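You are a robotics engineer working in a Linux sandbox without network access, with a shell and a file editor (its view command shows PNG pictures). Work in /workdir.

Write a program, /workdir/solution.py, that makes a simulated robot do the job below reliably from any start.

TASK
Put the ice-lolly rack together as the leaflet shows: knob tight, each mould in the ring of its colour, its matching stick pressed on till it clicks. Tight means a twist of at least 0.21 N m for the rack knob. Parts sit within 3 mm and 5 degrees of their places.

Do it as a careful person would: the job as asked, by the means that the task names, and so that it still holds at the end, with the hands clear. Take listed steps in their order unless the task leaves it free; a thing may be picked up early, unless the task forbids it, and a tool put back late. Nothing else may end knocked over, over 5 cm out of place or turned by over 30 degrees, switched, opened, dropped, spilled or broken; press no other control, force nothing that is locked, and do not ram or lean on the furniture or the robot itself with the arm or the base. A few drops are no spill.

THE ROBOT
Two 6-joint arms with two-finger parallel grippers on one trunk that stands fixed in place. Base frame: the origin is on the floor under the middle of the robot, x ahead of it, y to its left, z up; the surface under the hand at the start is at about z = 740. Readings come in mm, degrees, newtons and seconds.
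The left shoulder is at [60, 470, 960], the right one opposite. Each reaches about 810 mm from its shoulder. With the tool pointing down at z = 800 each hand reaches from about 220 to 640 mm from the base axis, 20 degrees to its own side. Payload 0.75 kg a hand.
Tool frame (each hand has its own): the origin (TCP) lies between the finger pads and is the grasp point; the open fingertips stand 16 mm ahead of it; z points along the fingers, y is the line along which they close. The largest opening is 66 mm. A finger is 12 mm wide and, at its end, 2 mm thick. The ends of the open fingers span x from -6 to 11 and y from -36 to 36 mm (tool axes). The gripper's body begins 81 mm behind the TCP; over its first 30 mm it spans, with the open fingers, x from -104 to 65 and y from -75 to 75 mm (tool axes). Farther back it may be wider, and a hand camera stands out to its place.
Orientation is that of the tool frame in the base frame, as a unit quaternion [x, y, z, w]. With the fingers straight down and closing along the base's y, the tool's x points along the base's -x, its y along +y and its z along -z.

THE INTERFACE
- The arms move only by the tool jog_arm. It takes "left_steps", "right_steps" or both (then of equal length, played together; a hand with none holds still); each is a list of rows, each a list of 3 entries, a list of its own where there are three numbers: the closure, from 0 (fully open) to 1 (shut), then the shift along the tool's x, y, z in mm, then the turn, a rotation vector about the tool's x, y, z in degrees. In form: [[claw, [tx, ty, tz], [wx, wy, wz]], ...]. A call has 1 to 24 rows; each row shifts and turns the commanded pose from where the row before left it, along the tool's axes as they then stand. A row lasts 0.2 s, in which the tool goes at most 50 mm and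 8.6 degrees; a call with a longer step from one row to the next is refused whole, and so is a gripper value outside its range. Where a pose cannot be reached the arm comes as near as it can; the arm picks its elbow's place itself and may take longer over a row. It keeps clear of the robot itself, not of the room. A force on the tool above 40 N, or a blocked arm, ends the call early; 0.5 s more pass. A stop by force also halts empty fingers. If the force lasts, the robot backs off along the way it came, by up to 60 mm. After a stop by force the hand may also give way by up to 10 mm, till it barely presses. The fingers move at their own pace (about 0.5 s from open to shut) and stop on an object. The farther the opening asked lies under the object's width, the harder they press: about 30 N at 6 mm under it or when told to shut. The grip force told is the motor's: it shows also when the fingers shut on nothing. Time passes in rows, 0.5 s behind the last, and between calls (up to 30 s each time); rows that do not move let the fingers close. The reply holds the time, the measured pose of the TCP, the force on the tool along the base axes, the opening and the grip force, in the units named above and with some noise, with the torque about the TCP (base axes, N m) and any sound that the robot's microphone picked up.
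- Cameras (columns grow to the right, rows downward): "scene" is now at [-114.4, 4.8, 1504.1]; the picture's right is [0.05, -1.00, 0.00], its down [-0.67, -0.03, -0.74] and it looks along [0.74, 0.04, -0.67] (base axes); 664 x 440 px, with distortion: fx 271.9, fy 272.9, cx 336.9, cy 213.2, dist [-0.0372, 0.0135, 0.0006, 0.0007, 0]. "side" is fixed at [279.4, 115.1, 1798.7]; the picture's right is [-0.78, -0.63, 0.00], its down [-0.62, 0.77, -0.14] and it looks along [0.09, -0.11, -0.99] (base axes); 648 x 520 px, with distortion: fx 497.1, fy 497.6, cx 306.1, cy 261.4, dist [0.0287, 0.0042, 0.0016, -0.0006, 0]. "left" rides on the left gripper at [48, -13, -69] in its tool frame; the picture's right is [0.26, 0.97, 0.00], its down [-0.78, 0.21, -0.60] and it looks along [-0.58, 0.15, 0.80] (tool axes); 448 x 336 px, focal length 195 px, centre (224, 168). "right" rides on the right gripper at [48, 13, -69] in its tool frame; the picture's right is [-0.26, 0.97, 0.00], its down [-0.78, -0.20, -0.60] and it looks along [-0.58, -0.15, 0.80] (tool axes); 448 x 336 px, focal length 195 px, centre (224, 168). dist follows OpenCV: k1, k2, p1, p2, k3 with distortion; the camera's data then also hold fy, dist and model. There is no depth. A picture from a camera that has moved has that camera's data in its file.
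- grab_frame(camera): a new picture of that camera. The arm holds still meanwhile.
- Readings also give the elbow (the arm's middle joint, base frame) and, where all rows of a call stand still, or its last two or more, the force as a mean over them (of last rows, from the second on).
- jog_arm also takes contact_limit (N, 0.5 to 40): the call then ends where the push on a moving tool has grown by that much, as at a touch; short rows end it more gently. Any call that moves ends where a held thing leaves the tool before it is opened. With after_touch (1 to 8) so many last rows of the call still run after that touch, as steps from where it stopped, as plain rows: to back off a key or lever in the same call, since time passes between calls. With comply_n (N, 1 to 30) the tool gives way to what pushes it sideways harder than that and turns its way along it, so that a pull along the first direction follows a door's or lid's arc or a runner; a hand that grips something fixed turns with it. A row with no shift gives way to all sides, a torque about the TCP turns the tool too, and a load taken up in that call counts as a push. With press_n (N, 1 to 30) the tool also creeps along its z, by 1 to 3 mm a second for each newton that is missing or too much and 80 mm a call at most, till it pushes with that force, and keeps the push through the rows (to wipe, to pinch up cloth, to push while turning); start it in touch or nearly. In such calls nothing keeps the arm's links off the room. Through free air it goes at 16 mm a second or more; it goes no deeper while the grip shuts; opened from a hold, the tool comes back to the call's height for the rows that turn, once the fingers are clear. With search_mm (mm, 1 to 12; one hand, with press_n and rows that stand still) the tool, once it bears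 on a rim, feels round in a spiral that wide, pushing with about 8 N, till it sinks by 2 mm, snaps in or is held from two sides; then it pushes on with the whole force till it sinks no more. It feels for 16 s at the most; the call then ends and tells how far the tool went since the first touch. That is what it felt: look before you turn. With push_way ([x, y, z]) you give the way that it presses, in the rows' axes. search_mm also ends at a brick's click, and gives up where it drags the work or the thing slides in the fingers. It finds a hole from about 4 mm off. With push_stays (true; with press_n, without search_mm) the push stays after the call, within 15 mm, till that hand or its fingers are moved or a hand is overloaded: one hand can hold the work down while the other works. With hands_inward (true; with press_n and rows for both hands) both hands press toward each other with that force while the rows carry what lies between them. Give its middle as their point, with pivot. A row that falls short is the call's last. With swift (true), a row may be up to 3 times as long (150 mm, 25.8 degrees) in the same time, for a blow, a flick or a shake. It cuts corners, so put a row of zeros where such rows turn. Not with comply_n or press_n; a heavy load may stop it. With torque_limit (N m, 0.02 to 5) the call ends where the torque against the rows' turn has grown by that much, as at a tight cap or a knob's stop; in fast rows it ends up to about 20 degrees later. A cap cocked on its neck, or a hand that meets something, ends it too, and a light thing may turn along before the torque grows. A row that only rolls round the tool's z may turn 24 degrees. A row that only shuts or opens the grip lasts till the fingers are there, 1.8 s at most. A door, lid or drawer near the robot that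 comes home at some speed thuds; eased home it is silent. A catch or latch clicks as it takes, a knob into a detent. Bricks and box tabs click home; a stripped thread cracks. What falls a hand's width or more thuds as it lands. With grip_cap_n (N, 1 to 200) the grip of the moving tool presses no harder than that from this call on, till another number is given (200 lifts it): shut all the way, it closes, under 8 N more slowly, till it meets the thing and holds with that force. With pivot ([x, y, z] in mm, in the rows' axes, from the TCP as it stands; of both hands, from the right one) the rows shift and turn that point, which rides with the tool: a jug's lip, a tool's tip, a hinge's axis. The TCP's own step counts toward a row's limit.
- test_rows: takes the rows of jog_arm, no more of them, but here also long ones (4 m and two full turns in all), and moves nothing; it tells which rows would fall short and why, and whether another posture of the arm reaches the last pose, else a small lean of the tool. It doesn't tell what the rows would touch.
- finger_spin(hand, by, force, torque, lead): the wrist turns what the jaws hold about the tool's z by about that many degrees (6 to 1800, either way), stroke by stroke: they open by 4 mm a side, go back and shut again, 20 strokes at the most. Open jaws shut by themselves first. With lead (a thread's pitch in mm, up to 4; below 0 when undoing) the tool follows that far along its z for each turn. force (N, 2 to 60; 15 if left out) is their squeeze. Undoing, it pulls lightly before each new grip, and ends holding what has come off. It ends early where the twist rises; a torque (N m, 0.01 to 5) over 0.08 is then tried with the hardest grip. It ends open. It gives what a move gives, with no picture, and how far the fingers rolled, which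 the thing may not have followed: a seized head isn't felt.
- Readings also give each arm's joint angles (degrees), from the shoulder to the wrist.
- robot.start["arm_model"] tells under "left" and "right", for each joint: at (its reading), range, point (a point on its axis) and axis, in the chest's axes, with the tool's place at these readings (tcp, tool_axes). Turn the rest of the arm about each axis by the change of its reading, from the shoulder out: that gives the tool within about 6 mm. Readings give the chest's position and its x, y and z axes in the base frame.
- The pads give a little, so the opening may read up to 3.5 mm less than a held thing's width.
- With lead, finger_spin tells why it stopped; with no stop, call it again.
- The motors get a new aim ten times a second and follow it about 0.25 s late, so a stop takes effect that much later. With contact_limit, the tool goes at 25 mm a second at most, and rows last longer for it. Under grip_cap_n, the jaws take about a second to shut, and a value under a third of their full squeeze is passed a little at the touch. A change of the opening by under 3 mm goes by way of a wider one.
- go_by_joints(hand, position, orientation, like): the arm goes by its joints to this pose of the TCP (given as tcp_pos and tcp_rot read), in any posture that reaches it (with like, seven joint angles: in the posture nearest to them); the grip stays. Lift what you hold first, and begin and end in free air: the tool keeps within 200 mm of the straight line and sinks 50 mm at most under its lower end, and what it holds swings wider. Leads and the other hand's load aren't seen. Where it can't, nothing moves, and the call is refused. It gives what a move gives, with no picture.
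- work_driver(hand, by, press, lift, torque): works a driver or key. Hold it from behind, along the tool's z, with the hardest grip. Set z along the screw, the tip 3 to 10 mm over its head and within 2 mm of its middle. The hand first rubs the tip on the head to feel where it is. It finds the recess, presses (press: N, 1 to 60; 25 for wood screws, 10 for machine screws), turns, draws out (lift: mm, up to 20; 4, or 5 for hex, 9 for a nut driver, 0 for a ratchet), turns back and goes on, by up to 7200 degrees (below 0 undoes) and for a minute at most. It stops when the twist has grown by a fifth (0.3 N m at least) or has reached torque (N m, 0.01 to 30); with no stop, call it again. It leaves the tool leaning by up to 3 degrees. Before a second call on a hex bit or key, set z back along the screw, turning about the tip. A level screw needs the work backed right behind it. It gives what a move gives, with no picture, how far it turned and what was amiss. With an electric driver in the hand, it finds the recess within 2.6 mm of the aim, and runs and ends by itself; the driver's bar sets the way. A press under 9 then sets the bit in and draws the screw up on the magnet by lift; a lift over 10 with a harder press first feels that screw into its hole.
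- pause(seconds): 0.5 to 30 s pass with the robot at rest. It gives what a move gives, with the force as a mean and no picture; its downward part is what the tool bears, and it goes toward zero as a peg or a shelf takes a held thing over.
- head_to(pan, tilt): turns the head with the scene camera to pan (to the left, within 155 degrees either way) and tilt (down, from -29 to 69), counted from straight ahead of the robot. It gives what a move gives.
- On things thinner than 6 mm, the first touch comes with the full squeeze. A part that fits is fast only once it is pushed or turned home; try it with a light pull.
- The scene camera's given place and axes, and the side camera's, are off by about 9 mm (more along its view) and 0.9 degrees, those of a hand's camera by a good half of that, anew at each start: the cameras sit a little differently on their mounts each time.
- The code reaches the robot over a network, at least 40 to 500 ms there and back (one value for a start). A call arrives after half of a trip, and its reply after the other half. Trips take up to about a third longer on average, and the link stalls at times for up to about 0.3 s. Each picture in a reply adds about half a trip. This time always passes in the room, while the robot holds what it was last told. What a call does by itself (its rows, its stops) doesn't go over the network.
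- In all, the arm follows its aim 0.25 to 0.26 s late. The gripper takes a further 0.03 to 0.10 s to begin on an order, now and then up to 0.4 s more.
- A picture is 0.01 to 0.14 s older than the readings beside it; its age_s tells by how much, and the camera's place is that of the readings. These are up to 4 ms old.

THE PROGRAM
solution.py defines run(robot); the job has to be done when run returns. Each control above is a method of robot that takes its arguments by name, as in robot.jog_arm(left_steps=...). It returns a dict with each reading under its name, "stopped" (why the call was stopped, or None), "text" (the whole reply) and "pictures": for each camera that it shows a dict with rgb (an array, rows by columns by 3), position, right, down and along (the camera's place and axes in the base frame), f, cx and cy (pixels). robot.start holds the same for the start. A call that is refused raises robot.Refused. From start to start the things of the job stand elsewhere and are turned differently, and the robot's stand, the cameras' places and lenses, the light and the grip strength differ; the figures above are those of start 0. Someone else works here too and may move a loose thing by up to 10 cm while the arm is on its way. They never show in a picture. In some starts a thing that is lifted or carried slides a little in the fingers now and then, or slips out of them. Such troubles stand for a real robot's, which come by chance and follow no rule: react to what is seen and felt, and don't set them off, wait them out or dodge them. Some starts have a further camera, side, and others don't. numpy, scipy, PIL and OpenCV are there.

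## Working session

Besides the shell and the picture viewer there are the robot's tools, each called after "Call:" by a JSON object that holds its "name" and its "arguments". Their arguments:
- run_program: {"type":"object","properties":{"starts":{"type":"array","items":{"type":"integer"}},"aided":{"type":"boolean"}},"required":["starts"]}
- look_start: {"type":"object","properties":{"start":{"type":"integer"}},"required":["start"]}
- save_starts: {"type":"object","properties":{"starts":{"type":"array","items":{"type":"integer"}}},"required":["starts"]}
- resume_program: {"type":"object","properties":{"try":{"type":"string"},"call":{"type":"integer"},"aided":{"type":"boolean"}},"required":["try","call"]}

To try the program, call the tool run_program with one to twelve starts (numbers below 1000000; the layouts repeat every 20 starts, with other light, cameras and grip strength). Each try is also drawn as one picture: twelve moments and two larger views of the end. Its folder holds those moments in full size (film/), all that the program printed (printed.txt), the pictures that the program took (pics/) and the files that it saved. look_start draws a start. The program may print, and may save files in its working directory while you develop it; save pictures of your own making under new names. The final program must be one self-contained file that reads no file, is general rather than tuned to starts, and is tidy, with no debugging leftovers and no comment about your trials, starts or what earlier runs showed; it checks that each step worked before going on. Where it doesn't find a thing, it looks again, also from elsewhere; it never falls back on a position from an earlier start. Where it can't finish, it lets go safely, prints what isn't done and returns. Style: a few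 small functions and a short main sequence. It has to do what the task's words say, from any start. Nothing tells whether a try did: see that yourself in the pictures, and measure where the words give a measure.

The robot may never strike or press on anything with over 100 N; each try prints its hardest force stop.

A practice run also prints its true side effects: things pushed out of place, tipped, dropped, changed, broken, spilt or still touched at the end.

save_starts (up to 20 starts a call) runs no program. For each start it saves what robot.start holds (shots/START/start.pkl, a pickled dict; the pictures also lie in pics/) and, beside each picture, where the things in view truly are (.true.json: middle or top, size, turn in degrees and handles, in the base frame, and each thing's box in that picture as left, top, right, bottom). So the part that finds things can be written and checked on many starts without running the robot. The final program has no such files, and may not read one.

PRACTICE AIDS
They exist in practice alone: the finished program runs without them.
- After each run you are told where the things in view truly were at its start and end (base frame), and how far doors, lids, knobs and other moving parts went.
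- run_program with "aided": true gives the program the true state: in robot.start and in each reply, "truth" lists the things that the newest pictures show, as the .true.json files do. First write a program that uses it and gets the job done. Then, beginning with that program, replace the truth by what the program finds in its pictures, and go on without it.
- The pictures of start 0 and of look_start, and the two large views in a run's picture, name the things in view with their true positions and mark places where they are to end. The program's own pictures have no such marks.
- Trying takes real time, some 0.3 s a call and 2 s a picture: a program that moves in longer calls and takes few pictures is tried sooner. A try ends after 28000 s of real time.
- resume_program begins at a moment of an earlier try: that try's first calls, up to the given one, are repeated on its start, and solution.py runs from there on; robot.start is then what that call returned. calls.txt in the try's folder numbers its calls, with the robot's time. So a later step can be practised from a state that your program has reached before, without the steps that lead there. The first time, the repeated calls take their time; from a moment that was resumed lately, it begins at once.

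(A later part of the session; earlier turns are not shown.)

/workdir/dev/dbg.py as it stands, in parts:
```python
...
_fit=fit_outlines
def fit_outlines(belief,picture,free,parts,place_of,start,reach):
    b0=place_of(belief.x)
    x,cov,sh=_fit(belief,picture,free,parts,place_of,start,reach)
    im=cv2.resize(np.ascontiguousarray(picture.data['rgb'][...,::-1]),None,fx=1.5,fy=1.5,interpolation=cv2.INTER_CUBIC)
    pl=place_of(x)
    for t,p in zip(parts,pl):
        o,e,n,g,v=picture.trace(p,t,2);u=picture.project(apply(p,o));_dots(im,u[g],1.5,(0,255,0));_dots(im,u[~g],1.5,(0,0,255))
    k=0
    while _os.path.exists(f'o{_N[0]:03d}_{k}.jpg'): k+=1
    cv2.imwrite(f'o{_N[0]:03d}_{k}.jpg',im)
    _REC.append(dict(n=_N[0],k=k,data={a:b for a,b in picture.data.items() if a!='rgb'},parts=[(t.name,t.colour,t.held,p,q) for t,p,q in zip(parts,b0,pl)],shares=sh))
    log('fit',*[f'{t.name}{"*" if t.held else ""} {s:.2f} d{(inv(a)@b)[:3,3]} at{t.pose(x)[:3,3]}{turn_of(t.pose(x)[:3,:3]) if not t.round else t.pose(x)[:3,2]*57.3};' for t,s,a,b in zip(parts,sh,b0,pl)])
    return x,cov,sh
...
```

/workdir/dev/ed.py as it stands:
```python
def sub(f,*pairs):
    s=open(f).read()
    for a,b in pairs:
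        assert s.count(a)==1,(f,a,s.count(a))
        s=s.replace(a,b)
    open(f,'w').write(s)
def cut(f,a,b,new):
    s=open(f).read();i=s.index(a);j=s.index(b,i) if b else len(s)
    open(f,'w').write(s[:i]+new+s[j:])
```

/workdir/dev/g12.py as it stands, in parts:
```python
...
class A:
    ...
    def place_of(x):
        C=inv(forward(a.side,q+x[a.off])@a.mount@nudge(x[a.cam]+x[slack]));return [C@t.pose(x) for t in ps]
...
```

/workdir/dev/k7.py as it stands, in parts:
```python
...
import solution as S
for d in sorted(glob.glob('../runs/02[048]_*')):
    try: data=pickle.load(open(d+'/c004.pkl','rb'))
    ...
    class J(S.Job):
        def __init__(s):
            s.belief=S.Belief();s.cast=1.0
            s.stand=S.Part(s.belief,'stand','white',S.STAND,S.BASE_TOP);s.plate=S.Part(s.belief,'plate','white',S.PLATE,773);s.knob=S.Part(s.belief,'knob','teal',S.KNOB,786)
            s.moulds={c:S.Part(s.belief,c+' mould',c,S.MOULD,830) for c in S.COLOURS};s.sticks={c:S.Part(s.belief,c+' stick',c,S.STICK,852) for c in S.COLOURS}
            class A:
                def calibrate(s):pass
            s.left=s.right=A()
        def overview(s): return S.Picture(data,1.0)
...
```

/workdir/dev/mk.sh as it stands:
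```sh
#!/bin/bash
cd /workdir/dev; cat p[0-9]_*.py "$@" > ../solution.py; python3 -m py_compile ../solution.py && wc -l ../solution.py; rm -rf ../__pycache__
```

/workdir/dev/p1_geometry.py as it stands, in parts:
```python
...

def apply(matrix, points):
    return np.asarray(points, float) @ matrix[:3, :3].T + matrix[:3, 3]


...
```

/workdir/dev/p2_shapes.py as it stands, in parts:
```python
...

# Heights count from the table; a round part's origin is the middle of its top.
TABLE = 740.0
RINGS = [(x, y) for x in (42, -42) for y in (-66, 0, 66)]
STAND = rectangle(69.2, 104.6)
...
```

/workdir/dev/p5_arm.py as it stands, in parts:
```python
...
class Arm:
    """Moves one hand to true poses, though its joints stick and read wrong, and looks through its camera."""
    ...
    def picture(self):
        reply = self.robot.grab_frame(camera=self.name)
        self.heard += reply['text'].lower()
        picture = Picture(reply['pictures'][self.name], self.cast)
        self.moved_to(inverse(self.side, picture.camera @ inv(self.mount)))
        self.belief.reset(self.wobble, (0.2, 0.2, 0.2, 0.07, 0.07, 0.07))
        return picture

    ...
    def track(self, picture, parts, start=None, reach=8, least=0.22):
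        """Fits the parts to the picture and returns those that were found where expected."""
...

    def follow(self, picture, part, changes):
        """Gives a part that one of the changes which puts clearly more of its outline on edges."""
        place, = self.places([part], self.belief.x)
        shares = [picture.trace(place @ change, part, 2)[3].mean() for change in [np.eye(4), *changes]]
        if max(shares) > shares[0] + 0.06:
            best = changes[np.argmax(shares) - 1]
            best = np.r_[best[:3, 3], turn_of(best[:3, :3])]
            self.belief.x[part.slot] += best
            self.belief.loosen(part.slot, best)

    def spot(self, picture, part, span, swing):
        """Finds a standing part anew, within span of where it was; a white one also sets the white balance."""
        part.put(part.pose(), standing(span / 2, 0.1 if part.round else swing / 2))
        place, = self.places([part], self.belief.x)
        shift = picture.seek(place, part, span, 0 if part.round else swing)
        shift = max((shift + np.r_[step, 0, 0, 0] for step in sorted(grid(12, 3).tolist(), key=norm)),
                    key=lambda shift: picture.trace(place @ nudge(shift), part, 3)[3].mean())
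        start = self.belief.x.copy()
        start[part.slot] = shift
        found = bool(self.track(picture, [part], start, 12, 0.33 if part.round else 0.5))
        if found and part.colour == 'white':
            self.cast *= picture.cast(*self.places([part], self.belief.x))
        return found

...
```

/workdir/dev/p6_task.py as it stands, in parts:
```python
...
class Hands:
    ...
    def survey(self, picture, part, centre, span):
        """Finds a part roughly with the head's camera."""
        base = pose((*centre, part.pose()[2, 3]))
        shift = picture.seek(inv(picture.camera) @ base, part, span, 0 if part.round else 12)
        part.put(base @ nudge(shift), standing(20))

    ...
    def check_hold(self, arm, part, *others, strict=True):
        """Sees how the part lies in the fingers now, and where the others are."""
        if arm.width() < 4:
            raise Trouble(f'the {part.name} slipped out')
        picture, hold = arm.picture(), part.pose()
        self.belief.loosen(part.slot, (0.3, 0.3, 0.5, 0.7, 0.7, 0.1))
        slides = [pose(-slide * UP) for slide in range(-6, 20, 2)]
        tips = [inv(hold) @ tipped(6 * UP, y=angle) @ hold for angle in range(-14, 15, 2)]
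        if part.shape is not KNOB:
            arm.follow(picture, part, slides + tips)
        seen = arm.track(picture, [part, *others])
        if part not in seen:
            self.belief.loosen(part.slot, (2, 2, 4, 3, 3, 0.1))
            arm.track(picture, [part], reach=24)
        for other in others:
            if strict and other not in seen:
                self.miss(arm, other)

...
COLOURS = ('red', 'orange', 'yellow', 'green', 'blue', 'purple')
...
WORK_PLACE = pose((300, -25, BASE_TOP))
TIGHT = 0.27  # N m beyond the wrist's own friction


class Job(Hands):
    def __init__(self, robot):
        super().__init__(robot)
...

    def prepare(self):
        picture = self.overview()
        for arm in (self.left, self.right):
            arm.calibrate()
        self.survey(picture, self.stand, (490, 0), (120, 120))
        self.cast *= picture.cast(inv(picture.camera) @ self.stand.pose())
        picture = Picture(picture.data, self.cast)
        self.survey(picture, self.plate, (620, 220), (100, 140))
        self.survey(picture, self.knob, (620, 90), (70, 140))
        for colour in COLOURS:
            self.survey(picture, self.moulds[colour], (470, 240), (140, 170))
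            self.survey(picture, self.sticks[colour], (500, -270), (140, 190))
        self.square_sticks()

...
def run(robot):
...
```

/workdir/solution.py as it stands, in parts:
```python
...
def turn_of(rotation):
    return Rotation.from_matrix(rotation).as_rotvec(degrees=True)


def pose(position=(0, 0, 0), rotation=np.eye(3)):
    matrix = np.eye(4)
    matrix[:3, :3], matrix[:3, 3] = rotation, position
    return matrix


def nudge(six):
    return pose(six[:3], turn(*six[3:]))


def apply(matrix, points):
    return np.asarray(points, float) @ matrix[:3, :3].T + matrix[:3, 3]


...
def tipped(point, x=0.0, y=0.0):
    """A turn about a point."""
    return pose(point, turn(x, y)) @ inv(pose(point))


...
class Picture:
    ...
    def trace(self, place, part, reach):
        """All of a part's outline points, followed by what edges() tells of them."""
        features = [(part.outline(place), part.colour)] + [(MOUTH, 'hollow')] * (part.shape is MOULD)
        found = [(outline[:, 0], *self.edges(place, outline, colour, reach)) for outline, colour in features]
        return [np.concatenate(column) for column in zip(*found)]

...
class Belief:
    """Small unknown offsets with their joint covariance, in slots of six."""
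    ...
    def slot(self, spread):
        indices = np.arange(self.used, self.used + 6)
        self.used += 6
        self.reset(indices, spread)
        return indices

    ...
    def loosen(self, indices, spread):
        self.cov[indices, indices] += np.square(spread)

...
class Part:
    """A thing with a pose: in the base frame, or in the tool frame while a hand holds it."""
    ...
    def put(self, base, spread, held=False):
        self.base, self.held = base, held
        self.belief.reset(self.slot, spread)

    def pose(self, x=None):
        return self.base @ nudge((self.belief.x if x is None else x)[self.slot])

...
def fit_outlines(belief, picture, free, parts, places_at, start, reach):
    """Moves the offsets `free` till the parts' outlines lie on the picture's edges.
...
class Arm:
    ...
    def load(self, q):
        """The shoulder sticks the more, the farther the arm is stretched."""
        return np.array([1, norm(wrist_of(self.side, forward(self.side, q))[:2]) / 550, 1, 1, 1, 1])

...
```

View /tmp/m.png

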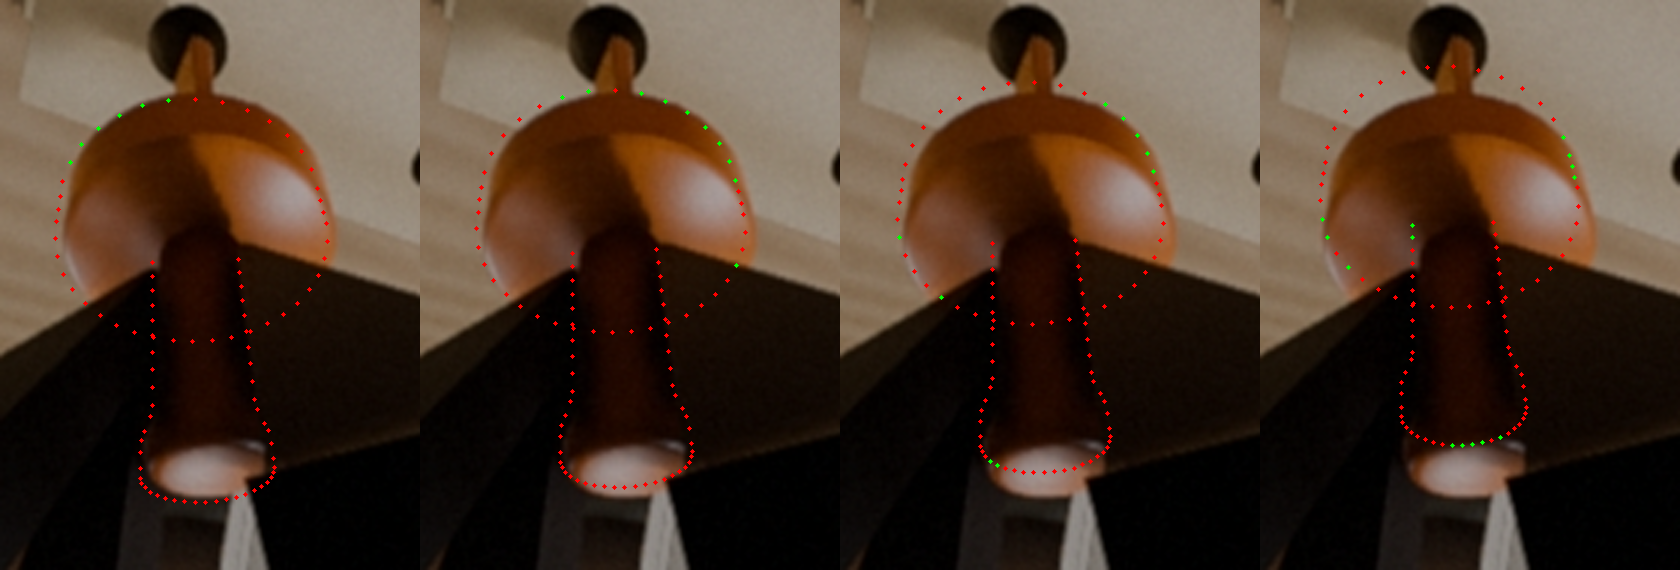

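```bash
cd /workdir/dev; cat > k12.py <<'E'
import sys,pickle,cv2,glob,numpy as np,collections,time
sys.path.insert(0,'/workdir')
import solution as S
from numpy.linalg import inv,norm
rng=np.random.default_rng(int(sys.argv[1]));res=collections.defaultdict(list);t0=time.time()
def fit(pic,part,place,spread,reach=8):
    b=S.Belief(1);slot=b.slot(spread)
    x,c,sh=S.fit_outlines(b,pic,slot,[part],lambda x:[place@S.nudge(x)],b.x,reach)
    return place@S.nudge(x),sh[0]
VAR={'r2':(2,.06),'r3':(3,.06),'r4':(4,.06),'r3m':(3,.1),'r4m':(4,.1),'r2m':(2,.1)}
for d in sorted(glob.glob('../runs/02[489]_*'))[int(sys.argv[1])::2]:
    REC=pickle.load(open(d+'/rec.pkl','rb'));cks=sorted(int(f.split('ck')[-1][:3]) for f in glob.glob(d+'/ck*.pkl'))
    seen=collections.Counter()
    for R in REC:
        name,col,held,p0,p1=R['parts'][0]
        if not held or name.split()[-1] not in('stick','mould') or R['k']: continue
        seen[name]+=1
        if seen[name] not in(1,3) or R['shares'][0]<.45: continue
        n=R['n'];k=name.split()[-1]
        st=pickle.load(open(d+'/ck%03d.pkl'%max(c for c in cks if c<=n),'rb'))
        pic=S.Picture(dict(R['data'],rgb=cv2.imread(d+'/r%03d.png'%n)[...,::-1].copy()),st['arms'][k=='stick']['cast'])
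        part=S.Part(S.Belief(1),name,col,S.STICK if k=='stick' else S.MOULD,0)
        for case,slide in(('still',0),('slid',rng.uniform(2,10))):
            first=seen[name]==1
            e=np.r_[rng.normal(0,(.9,.9,.9) if first else (.3,.3,.3)),rng.normal(0,1.2 if first else .5,2),0]
            pl=p1@S.nudge(e)@S.pose(slide*S.UP)
            ch=[np.eye(4)]+[S.pose(-s*S.UP) for s in range(-6,20,2)]+[S.tipped(-17*S.UP,y=a) for a in range(-14,15,2)]
            sh={r:[pic.trace(pl@c,part,r)[3].mean() for c in ch] for r in(2,3,4)};done={}
            for v,(r,m) in VAR.items():
                i=int(np.argmax(sh[r])) if max(sh[r])>sh[r][0]+m else 0
                if i not in done:
                    b=np.r_[ch[i][:3,3],S.turn_of(ch[i][:3,:3])]
                    sp=np.hypot((1.25,1.25,1.3,2.1,2.1,.1) if first else (.35,.35,.55,.8,.8,.1),b)
                    q,s=fit(pic,part,pl@ch[i],sp)
                    if s<=.22: q,s=fit(pic,part,pl@ch[i],np.hypot(sp,(2,2,4,3,3,.1)),24)
                    done[i]=norm(S.apply(inv(p1)@q,(0,0,-43)) -(0,0,-43))
                res[k,case,first,v].append(done[i])
pickle.dump(dict(res),open('/tmp/k12_%s.pkl'%sys.argv[1],'wb'));print(time.time()-t0)
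E
export OMP_NUM_THREADS=1 OPENBLAS_NUM_THREADS=1; (timeout 560 python3 k12.py 0 & timeout 560 python3 k12.py 1; wait); python3 - <<'E'
import pickle,numpy as np
a,b=[pickle.load(open('/tmp/k12_%d.pkl'%i,'rb')) for i in(0,1)]
last=None
for k in sorted(a):
    v=np.array(a[k]+b[k])
    if k[:3]!=last: print();print(k[:3],len(v),end=': ');last=k[:3]
    print(k[3],'%d/%d'%((v>1.5).sum(),(v>3).sum()),end='  ')
E
rm -rf ../__pycache__
```

```text
306.2292013168335
316.5589027404785

('mould', 'slid', False) 216: r2 0/0  r2m 0/0  r3 0/0  r3m 0/0  r4 0/0  r4m 0/0  
('mould', 'slid', True) 211: r2 8/2  r2m 8/2  r3 9/2  r3m 9/2  r4 8/1  r4m 8/1  
('mould', 'still', False) 216: r2 0/0  r2m 0/0  r3 0/0  r3m 0/0  r4 0/0  r4m 0/0  
('mould', 'still', True) 211: r2 4/0  r2m 4/0  r3 5/0  r3m 5/0  r4 5/0  r4m 4/0  
('stick', 'slid', False) 214: r2 3/1  r2m 7/2  r3 10/2  r3m 17/5  r4 18/2  r4m 27/7  
('stick', 'slid', True) 212: r2 12/9  r2m 14/10  r3 7/5  r3m 10/5  r4 10/9  r4m 17/10  
('stick', 'still', False) 214: r2 0/0  r2m 0/0  r3 0/0  r3m 0/0  r4 0/0  r4m 0/0  
('stick', 'still', True) 212: r2 4/3  r2m 1/0  r3 4/3  r3m 2/1  r4 7/6  r4m 4/3  
```

```bash
cd /workdir/dev; python3 - <<'E'
s=open('k12.py').read()
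i=s.index("            sh={r:");j=s.index("pickle.dump(dict(res)")
s=s[:i]+'''            def run(pl,i,first,ch=ch):
                b=np.r_[ch[i][:3,3],S.turn_of(ch[i][:3,:3])]
                sp=np.hypot((1.25,1.25,1.3,2.1,2.1,.1) if first else (.35,.35,.55,.8,.8,.1),b)
                q,s=fit(pic,part,pl@ch[i],sp)
                if s<=.22: q,s=fit(pic,part,pl@ch[i],np.hypot(sp,(2,2,4,3,3,.1)),24)
                return q,s
            err=lambda q:norm(S.apply(inv(p1)@q,(0,0,-43))-(0,0,-43))
            cache={}
            def R_(i):
                if i not in cache: cache[i]=run(pl,i,first)
                return cache[i]
            pick=lambda sh:int(np.argmax(sh)) if max(sh)>sh[0]+.06 else 0
            sh=[pic.trace(pl@c,part,2)[3].mean() for c in ch]
            out={'base':R_(pick(sh))[0]}
            lat=[np.array([pic.trace(pl@S.pose(u)@c,part,2)[3].mean() for c in ch]) for u in((1,0,0),(-1,0,0),(0,1,0),(0,-1,0))]
            out['lat']=R_(pick(np.max([sh]+lat,0)))[0]
            for nb in(1,3):
                top=[0]+list(np.argsort(sh)[::-1][:nb]);out['best%d'%nb]=max(((R_(i)[1]+.05*(i==0),n_,R_(i)[0]) for n_,i in enumerate(top)))[2]
            q=out['base'];ch2=ch+[S.pose(8*S.UP),S.pose(10*S.UP)];s2=[pic.trace(q@c,part,2)[3].mean() for c in ch2];out['twice']=run(q,pick(s2),False,ch2)[0]
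            for v,q in out.items(): res[k,case,first,v].append(err(q))
'''+s[j:]
s=s.replace("seen[name] not in(1,3) or R['shares'][0]<.45","seen[name]!=1 or R['shares'][0]<.45 or 'mould' in name").replace("for case,slide in(('still',0),('slid',rng.uniform(2,10))):","for case,slide in(('still',0),('slid',rng.uniform(2,10)),('still',0),('slid',rng.uniform(2,10))):")
open('k13.py','w').write(s)
E
cat > k12s.py <<'E'
import pickle,numpy as np
a,b=[pickle.load(open('/tmp/k12_%d.pkl'%i,'rb')) for i in(0,1)]
last=None
for k in sorted(a):
    v=np.array(a[k]+b[k])
    if k[:3]!=last: print();print(k[:3],len(v),end=': ');last=k[:3]
    print(k[3],'%d/%d'%((v>1.5).sum(),(v>3).sum()),end='  ')
E
export OMP_NUM_THREADS=1 OPENBLAS_NUM_THREADS=1; (timeout 560 python3 k13.py 0 & timeout 560 python3 k13.py 1; wait); python3 k12s.py; rm -rf ../__pycache__
```

```text
320.3226652145386
328.1715326309204

('stick', 'slid', True) 424: base 27/18  best1 18/7  best3 11/2  lat 19/10  twice 25/17  
('stick', 'still', True) 424: base 5/3  best1 1/0  best3 1/0  lat 3/1  twice 4/3  
```

```bash
cd /workdir/dev; cp p5_arm.py old3_p5.txt; python3 - <<'E'
from ed import sub,cut
cut('p5_arm.py','    def follow(self, picture, part, changes):','    def spot(self','''    def follow(self, picture, part, changes):
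        """Tries a part with the most promising changes of its pose and takes one that fits clearly better."""
        place, = self.places([part], self.belief.x)
        spread = np.sqrt(self.belief.cov[part.slot, part.slot])

        def merit(change):
            trial = Belief(1)
            slot = trial.slot(np.hypot(spread, change))
            *_, shares = fit_outlines(trial, picture, slot, [part], lambda x: [place @ nudge(change + x)], trial.x, 8)
            return shares[0] - 0.05 * change.any()

        changes = sorted(changes, key=lambda change: -picture.trace(place @ change, part, 2)[3].mean())
        best = max([np.zeros(6), *map(nudge_of, changes[:3])], key=merit)
        self.belief.x[part.slot] += best
        self.belief.loosen(part.slot, best)

''')
sub('p1_geometry.py',('''def apply(matrix''','''def nudge_of(matrix):
    return np.r_[matrix[:3, 3], turn_of(matrix[:3, :3])]


def apply(matrix'''))
sub('p6_task.py',('range(-6, 20, 2)','range(-8, 20, 2)'))
sub('dbg.py',("    b0=place_of(belief.x)\n","    if len(belief.x)==6: return _fit(belief,picture,free,parts,place_of,start,reach)\n    b0=place_of(belief.x)\n"))
E
./mk.sh; cat > k14.py <<'E'
import sys,pickle,cv2,glob,numpy as np,collections,time
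sys.path.insert(0,'/workdir')
import solution as S
from numpy.linalg import inv,norm
rng=np.random.default_rng(5+int(sys.argv[1]));res=collections.defaultdict(list);t0=time.time()
class A(S.Arm):
    def __init__(s,b): s.belief=b;s.offsets=s.lens=s.wobble=np.zeros(0,int)
    def places(s,parts,x): return [p.pose(x) for p in parts]
def old(self,picture,part,changes):
    place,=self.places([part],self.belief.x)
    shares=[picture.trace(place@change,part,2)[3].mean() for change in [np.eye(4),*changes]]
    if max(shares)>shares[0]+0.06:
        best=S.nudge_of(changes[np.argmax(shares)-1]);self.belief.x[part.slot]+=best;self.belief.loosen(part.slot,best)
def check(pic,name,col,shape,pl,sp,f):
    b=S.Belief(1);a=A(b);part=S.Part(b,name,col,shape,0);part.put(pl,sp,True)
    f(a,pic,part,[S.pose(-s*S.UP) for s in range(-8,20,2)]+[S.tipped((-17 if shape is not S.PLATE else 0)*S.UP,y=a_) for a_ in range(-14,15,2)])
    if not a.track(pic,[part]): b.loosen(part.slot,(2,2,4,3,3,.1));a.track(pic,[part],reach=24)
    return part.pose()
for d in sorted(glob.glob('../runs/02[489]_*'))[int(sys.argv[1])::2]:
    REC=pickle.load(open(d+'/rec.pkl','rb'));cks=sorted(int(f.split('ck')[-1][:3]) for f in glob.glob(d+'/ck*.pkl'))
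    seen=collections.Counter()
    for R in REC:
        name,col,held,p0,p1=R['parts'][0];k=name.split()[-1]
        if not held or k not in('stick','mould','plate') or R['k']: continue
        seen[name]+=1;n=R['n'];first=seen[name]==1
        special=d.endswith('029_start103') and n==630
        if not special and (seen[name] not in((1,5) if k=='stick' else (1,4)) or R['shares'][0]<.45 or (k=='mould' and rng.random()<.6)): continue
        st=pickle.load(open(d+'/ck%03d.pkl'%max(c for c in cks if c<=n),'rb'))
        pic=S.Picture(dict(R['data'],rgb=cv2.imread(d+'/r%03d.png'%n)[...,::-1].copy()),st['arms'][k=='stick']['cast'])
        shape={'stick':S.STICK,'mould':S.MOULD,'plate':S.PLATE}[k];sp=(1.25,1.25,1.3,2.1,2.1,.1) if first else (.4,.4,.6,.9,.9,.1)
        if special:
            pl=p0@S.pose(6*S.UP);print('103:',[(inv(pl)@check(pic,name,col,shape,pl,sp,f))[:3,3].round(1) for f in(old,S.Arm.follow)]);continue
        for case,slide in(('still',0),('slid',rng.uniform(2,10) if first else rng.choice([-1,1])*rng.uniform(2,8))):
            e=np.r_[rng.normal(0,(.9,.9,.9) if first else (.3,.3,.3)),rng.normal(0,1.2 if first else .5,2),0]
            pl=p1@S.nudge(e)@S.pose(slide*S.UP)
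            for v,f in(('old',old),('new',S.Arm.follow)):
                q=check(pic,name,col,shape,pl,sp,f);res[k,case,first,v].append(norm(S.apply(inv(p1)@q,(0,0,-43))-(0,0,-43)))
pickle.dump(dict(res),open('/tmp/k12_%s.pkl'%sys.argv[1],'wb'));print(time.time()-t0)
E
export OMP_NUM_THREADS=1 OPENBLAS_NUM_THREADS=1; (timeout 570 python3 k14.py 0 & timeout 570 python3 k14.py 1; wait); python3 k12s.py; rm -rf ../__pycache__
```

```text
1071 ../solution.py
103: [array([-0.1,  0.6,  0.2]), array([-0.1,  0.6,  0.2])]
285.98937129974365
289.818971157074

('mould', 'slid', False) 73: new 2/0  old 0/0  
('mould', 'slid', True) 94: new 2/0  old 1/0  
('mould', 'still', False) 73: new 1/0  old 0/0  
('mould', 'still', True) 94: new 0/0  old 1/0  
('plate', 'slid', False) 36: new 0/0  old 0/0  
('plate', 'slid', True) 36: new 0/0  old 1/1  
('plate', 'still', False) 36: new 0/0  old 0/0  
('plate', 'still', True) 36: new 0/0  old 0/0  
('stick', 'slid', False) 214: new 1/0  old 6/1  
('stick', 'slid', True) 212: new 8/3  old 20/13  
('stick', 'still', False) 214: new 0/0  old 0/0  
('stick', 'still', True) 212: new 1/0  old 7/4  
```

```bash
cd /workdir/dev; python3 - <<'E'
from ed import sub,cut
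sub('p6_task.py',
('''        self.survey(picture, self.stand, (490, 0), (120, 120))
''','''        self.survey(picture, self.stand, *AREAS['stand'])
'''),
('''        self.survey(picture, self.plate, (620, 220), (100, 140))
        self.survey(picture, self.knob, (620, 90), (70, 140))
        for colour in COLOURS:
            self.survey(picture, self.moulds[colour], (470, 240), (140, 170))
            self.survey(picture, self.sticks[colour], (500, -270), (140, 190))
''','''        for part in self.undone:
            self.survey(picture, part, *AREAS[part.name.split()[-1]])
'''),
('''TIGHT = 0.27  # N m beyond the wrist's own friction
''','''TIGHT = 0.27  # N m beyond the wrist's own friction
# The areas of the table that the head's camera searches first: middle and half size.
AREAS = {'stand': ((490, 0), (120, 120)), 'plate': ((620, 220), (100, 140)), 'knob': ((620, 90), (70, 140)),
         'mould': ((470, 240), (140, 170)), 'stick': ((500, -270), (140, 190))}
'''),
('''    def prepare(self):
''','''    def prepare(self):
        """Calibrates the hands' cameras and finds all parts roughly."""
'''))
E
printf '\n' | cat - p5_arm.py > /tmp/p5 ; head -c 120 p5_arm.py | cat -A | head -3; tail -c 60 p4_belief.py | cat -A; head -c 60 p2_shapes.py | cat -A | head -3; ./mk.sh; python3 - <<'E'
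import ast,re,collections
s=open('/workdir/solution.py').read();t=ast.parse(s)
w=collections.Counter(re.findall(r'[A-Za-z_]\w*',s))
names=[n.name for n in ast.walk(t) if isinstance(n,(ast.FunctionDef,ast.ClassDef))]+[x.id for n in t.body if isinstance(n,ast.Assign) for x in ast.walk(n) if isinstance(x,ast.Name) and isinstance(x.ctx,ast.Store)]+[a.asname or a.name for n in t.body if isinstance(n,(ast.Import,ast.ImportFrom)) for a in n.names]
print('unused',[n for n in names if w[n]<2]);print('long',[i for i,l in enumerate(s.split('\n'),1) if len(l)>120])
L=s.split('\n')
for i,l in enumerate(L):
    if l.startswith('# -----'): print(i,[a=='' for a in L[i-3:i]],l[-25:])
print(sorted([(n.end_lineno-n.lineno+1,n.name) for n in ast.walk(t) if isinstance(n,ast.FunctionDef)])[-6:])
E
```

```text
$
# ---------------------------------------------------------------- one arm$
$
ax(view.sum(), 24) for hits, view in zip(fitting, in_view)]$
$
# ---------------------------------------------------------1072 ../solution.py
unused ['TABLE']
long []
21 [False, True, True] ---------------- geometry
106 [False, True, True] ---------------- outlines
180 [False, True, True] ------------------ vision
281 [False, False, True] ----------- what is known
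361 [False, False, True] ----------------- one arm
588 [False, True, True] ---------------- handling
750 [False, True, True] ----------------- the job
[(18, 'start_knob'), (19, 'move'), (20, 'lathe'), (20, 'lower'), (23, 'edges'), (24, 'fit_outlines')]
```

```bash
cd /workdir/dev; python3 - <<'E'
from ed import sub
sub('p2_shapes.py',('''# Heights count from the table; a round part's origin is the middle of its top.
TABLE = 740.0
''','''# A part's origin is the middle of its top; the stand's is that of its base's top.
'''))
for f in('p4_belief.py','p5_arm.py'):
    s=open(f).read();open(f,'w').write('\n'+s)
E
./mk.sh; sed -n 172,184p ../solution.py; sed -n 276,284p ../solution.py; python3 k7.py | head -3;  rm -rf ../__pycache__; md5sum ../solution.py; cp ../solution.py final_v1.txt
```

```text
1073 ../solution.py
STAND = rectangle(69.2, 104.6)
PLATE = np.concatenate([rectangle(66, 105)] + [hoop((*ring, 0), 22.8, 30, (-1, 0)) for ring in RINGS])
KNOB = [(0, 0), (12.5, 0), (13.3, -1), (13.3, -13), (9.5, -20), (0, -20)]
MOULD = [(0, 0), (17, 0), (14, -82), (0, -82)]
MOUTH = hoop((0, 0, 0), 14.5, 36)
STICK = [(0, 0), (7.5, 0), (7.5, -4), (6.2, -8), (6.2, -35), (19.5, -35), (19.5, -43), (0, -43)]


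# ---------------------------------------------------------------- vision

# hue, half the hue's range, least saturation in the shade (bright faces look paler)
HUES = {'red': (4, 13.5, 0.58), 'orange': (24, 9, 0.83), 'yellow': (48, 11, 0.55), 'green': (106, 44, 0.34),
        'teal': (162, 36, 0.34), 'blue': (218, 28, 0.24), 'purple': (300, 50, 0.3)}
        """All of a part's outline points, followed by what edges() tells of them."""
        features = [(part.outline(place), part.colour)] + [(MOUTH, 'hollow')] * (part.shape is MOULD)
        found = [(outline[:, 0], *self.edges(place, outline, colour, reach)) for outline, colour in features]
        return [np.concatenate(column) for column in zip(*found)]


# ---------------------------------------------------------------- what is known

class Belief:
142485029b8f098e66a81409015c639f  ../solution.py
Traceback (most recent call last):
  File "/workdir/dev/k7.py", line 19, in <module>
    j=J();j.prepare()
          ~~~~~~~~~^^
  File "/workdir/solution.py", line 798, in prepare
    for part in self.undone:
                ^^^^^^^^^^^
AttributeError: 'J' object has no attribute 'undone'
```

```bash
cd /workdir/dev; sed -i 's/            s.left=s.right=A()/            s.left=s.right=A();s.undone=[s.plate,s.knob,*s.moulds.values(),*s.sticks.values()]/' k7.py; timeout 60 python3 k7.py 2>&1 | head -3; rm -rf ../__pycache__
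```

```text
(no output)
```

```bash
cd /workdir/dev; sed -i "s#'../runs/02\[048\]_\*'#'../runs/029_start10[1-3]'#" k7.py; python3 -u k7.py 2>&1; rm -rf ../__pycache__; md5sum ../solution.py
```

```text
029_start101 | mould true   0.0 err   0.0 spread 23.0 | stick true -15.0 err   0.1 spread  2.0
029_start102 | mould true  -1.0 err   1.0 spread 26.0 | stick true   5.0 err  -0.4 spread  3.0
029_start103 | mould true   0.0 err   0.0 spread 20.5 | stick true   2.0 err   0.1 spread  2.0
142485029b8f098e66a81409015c639f  ../solution.py
```

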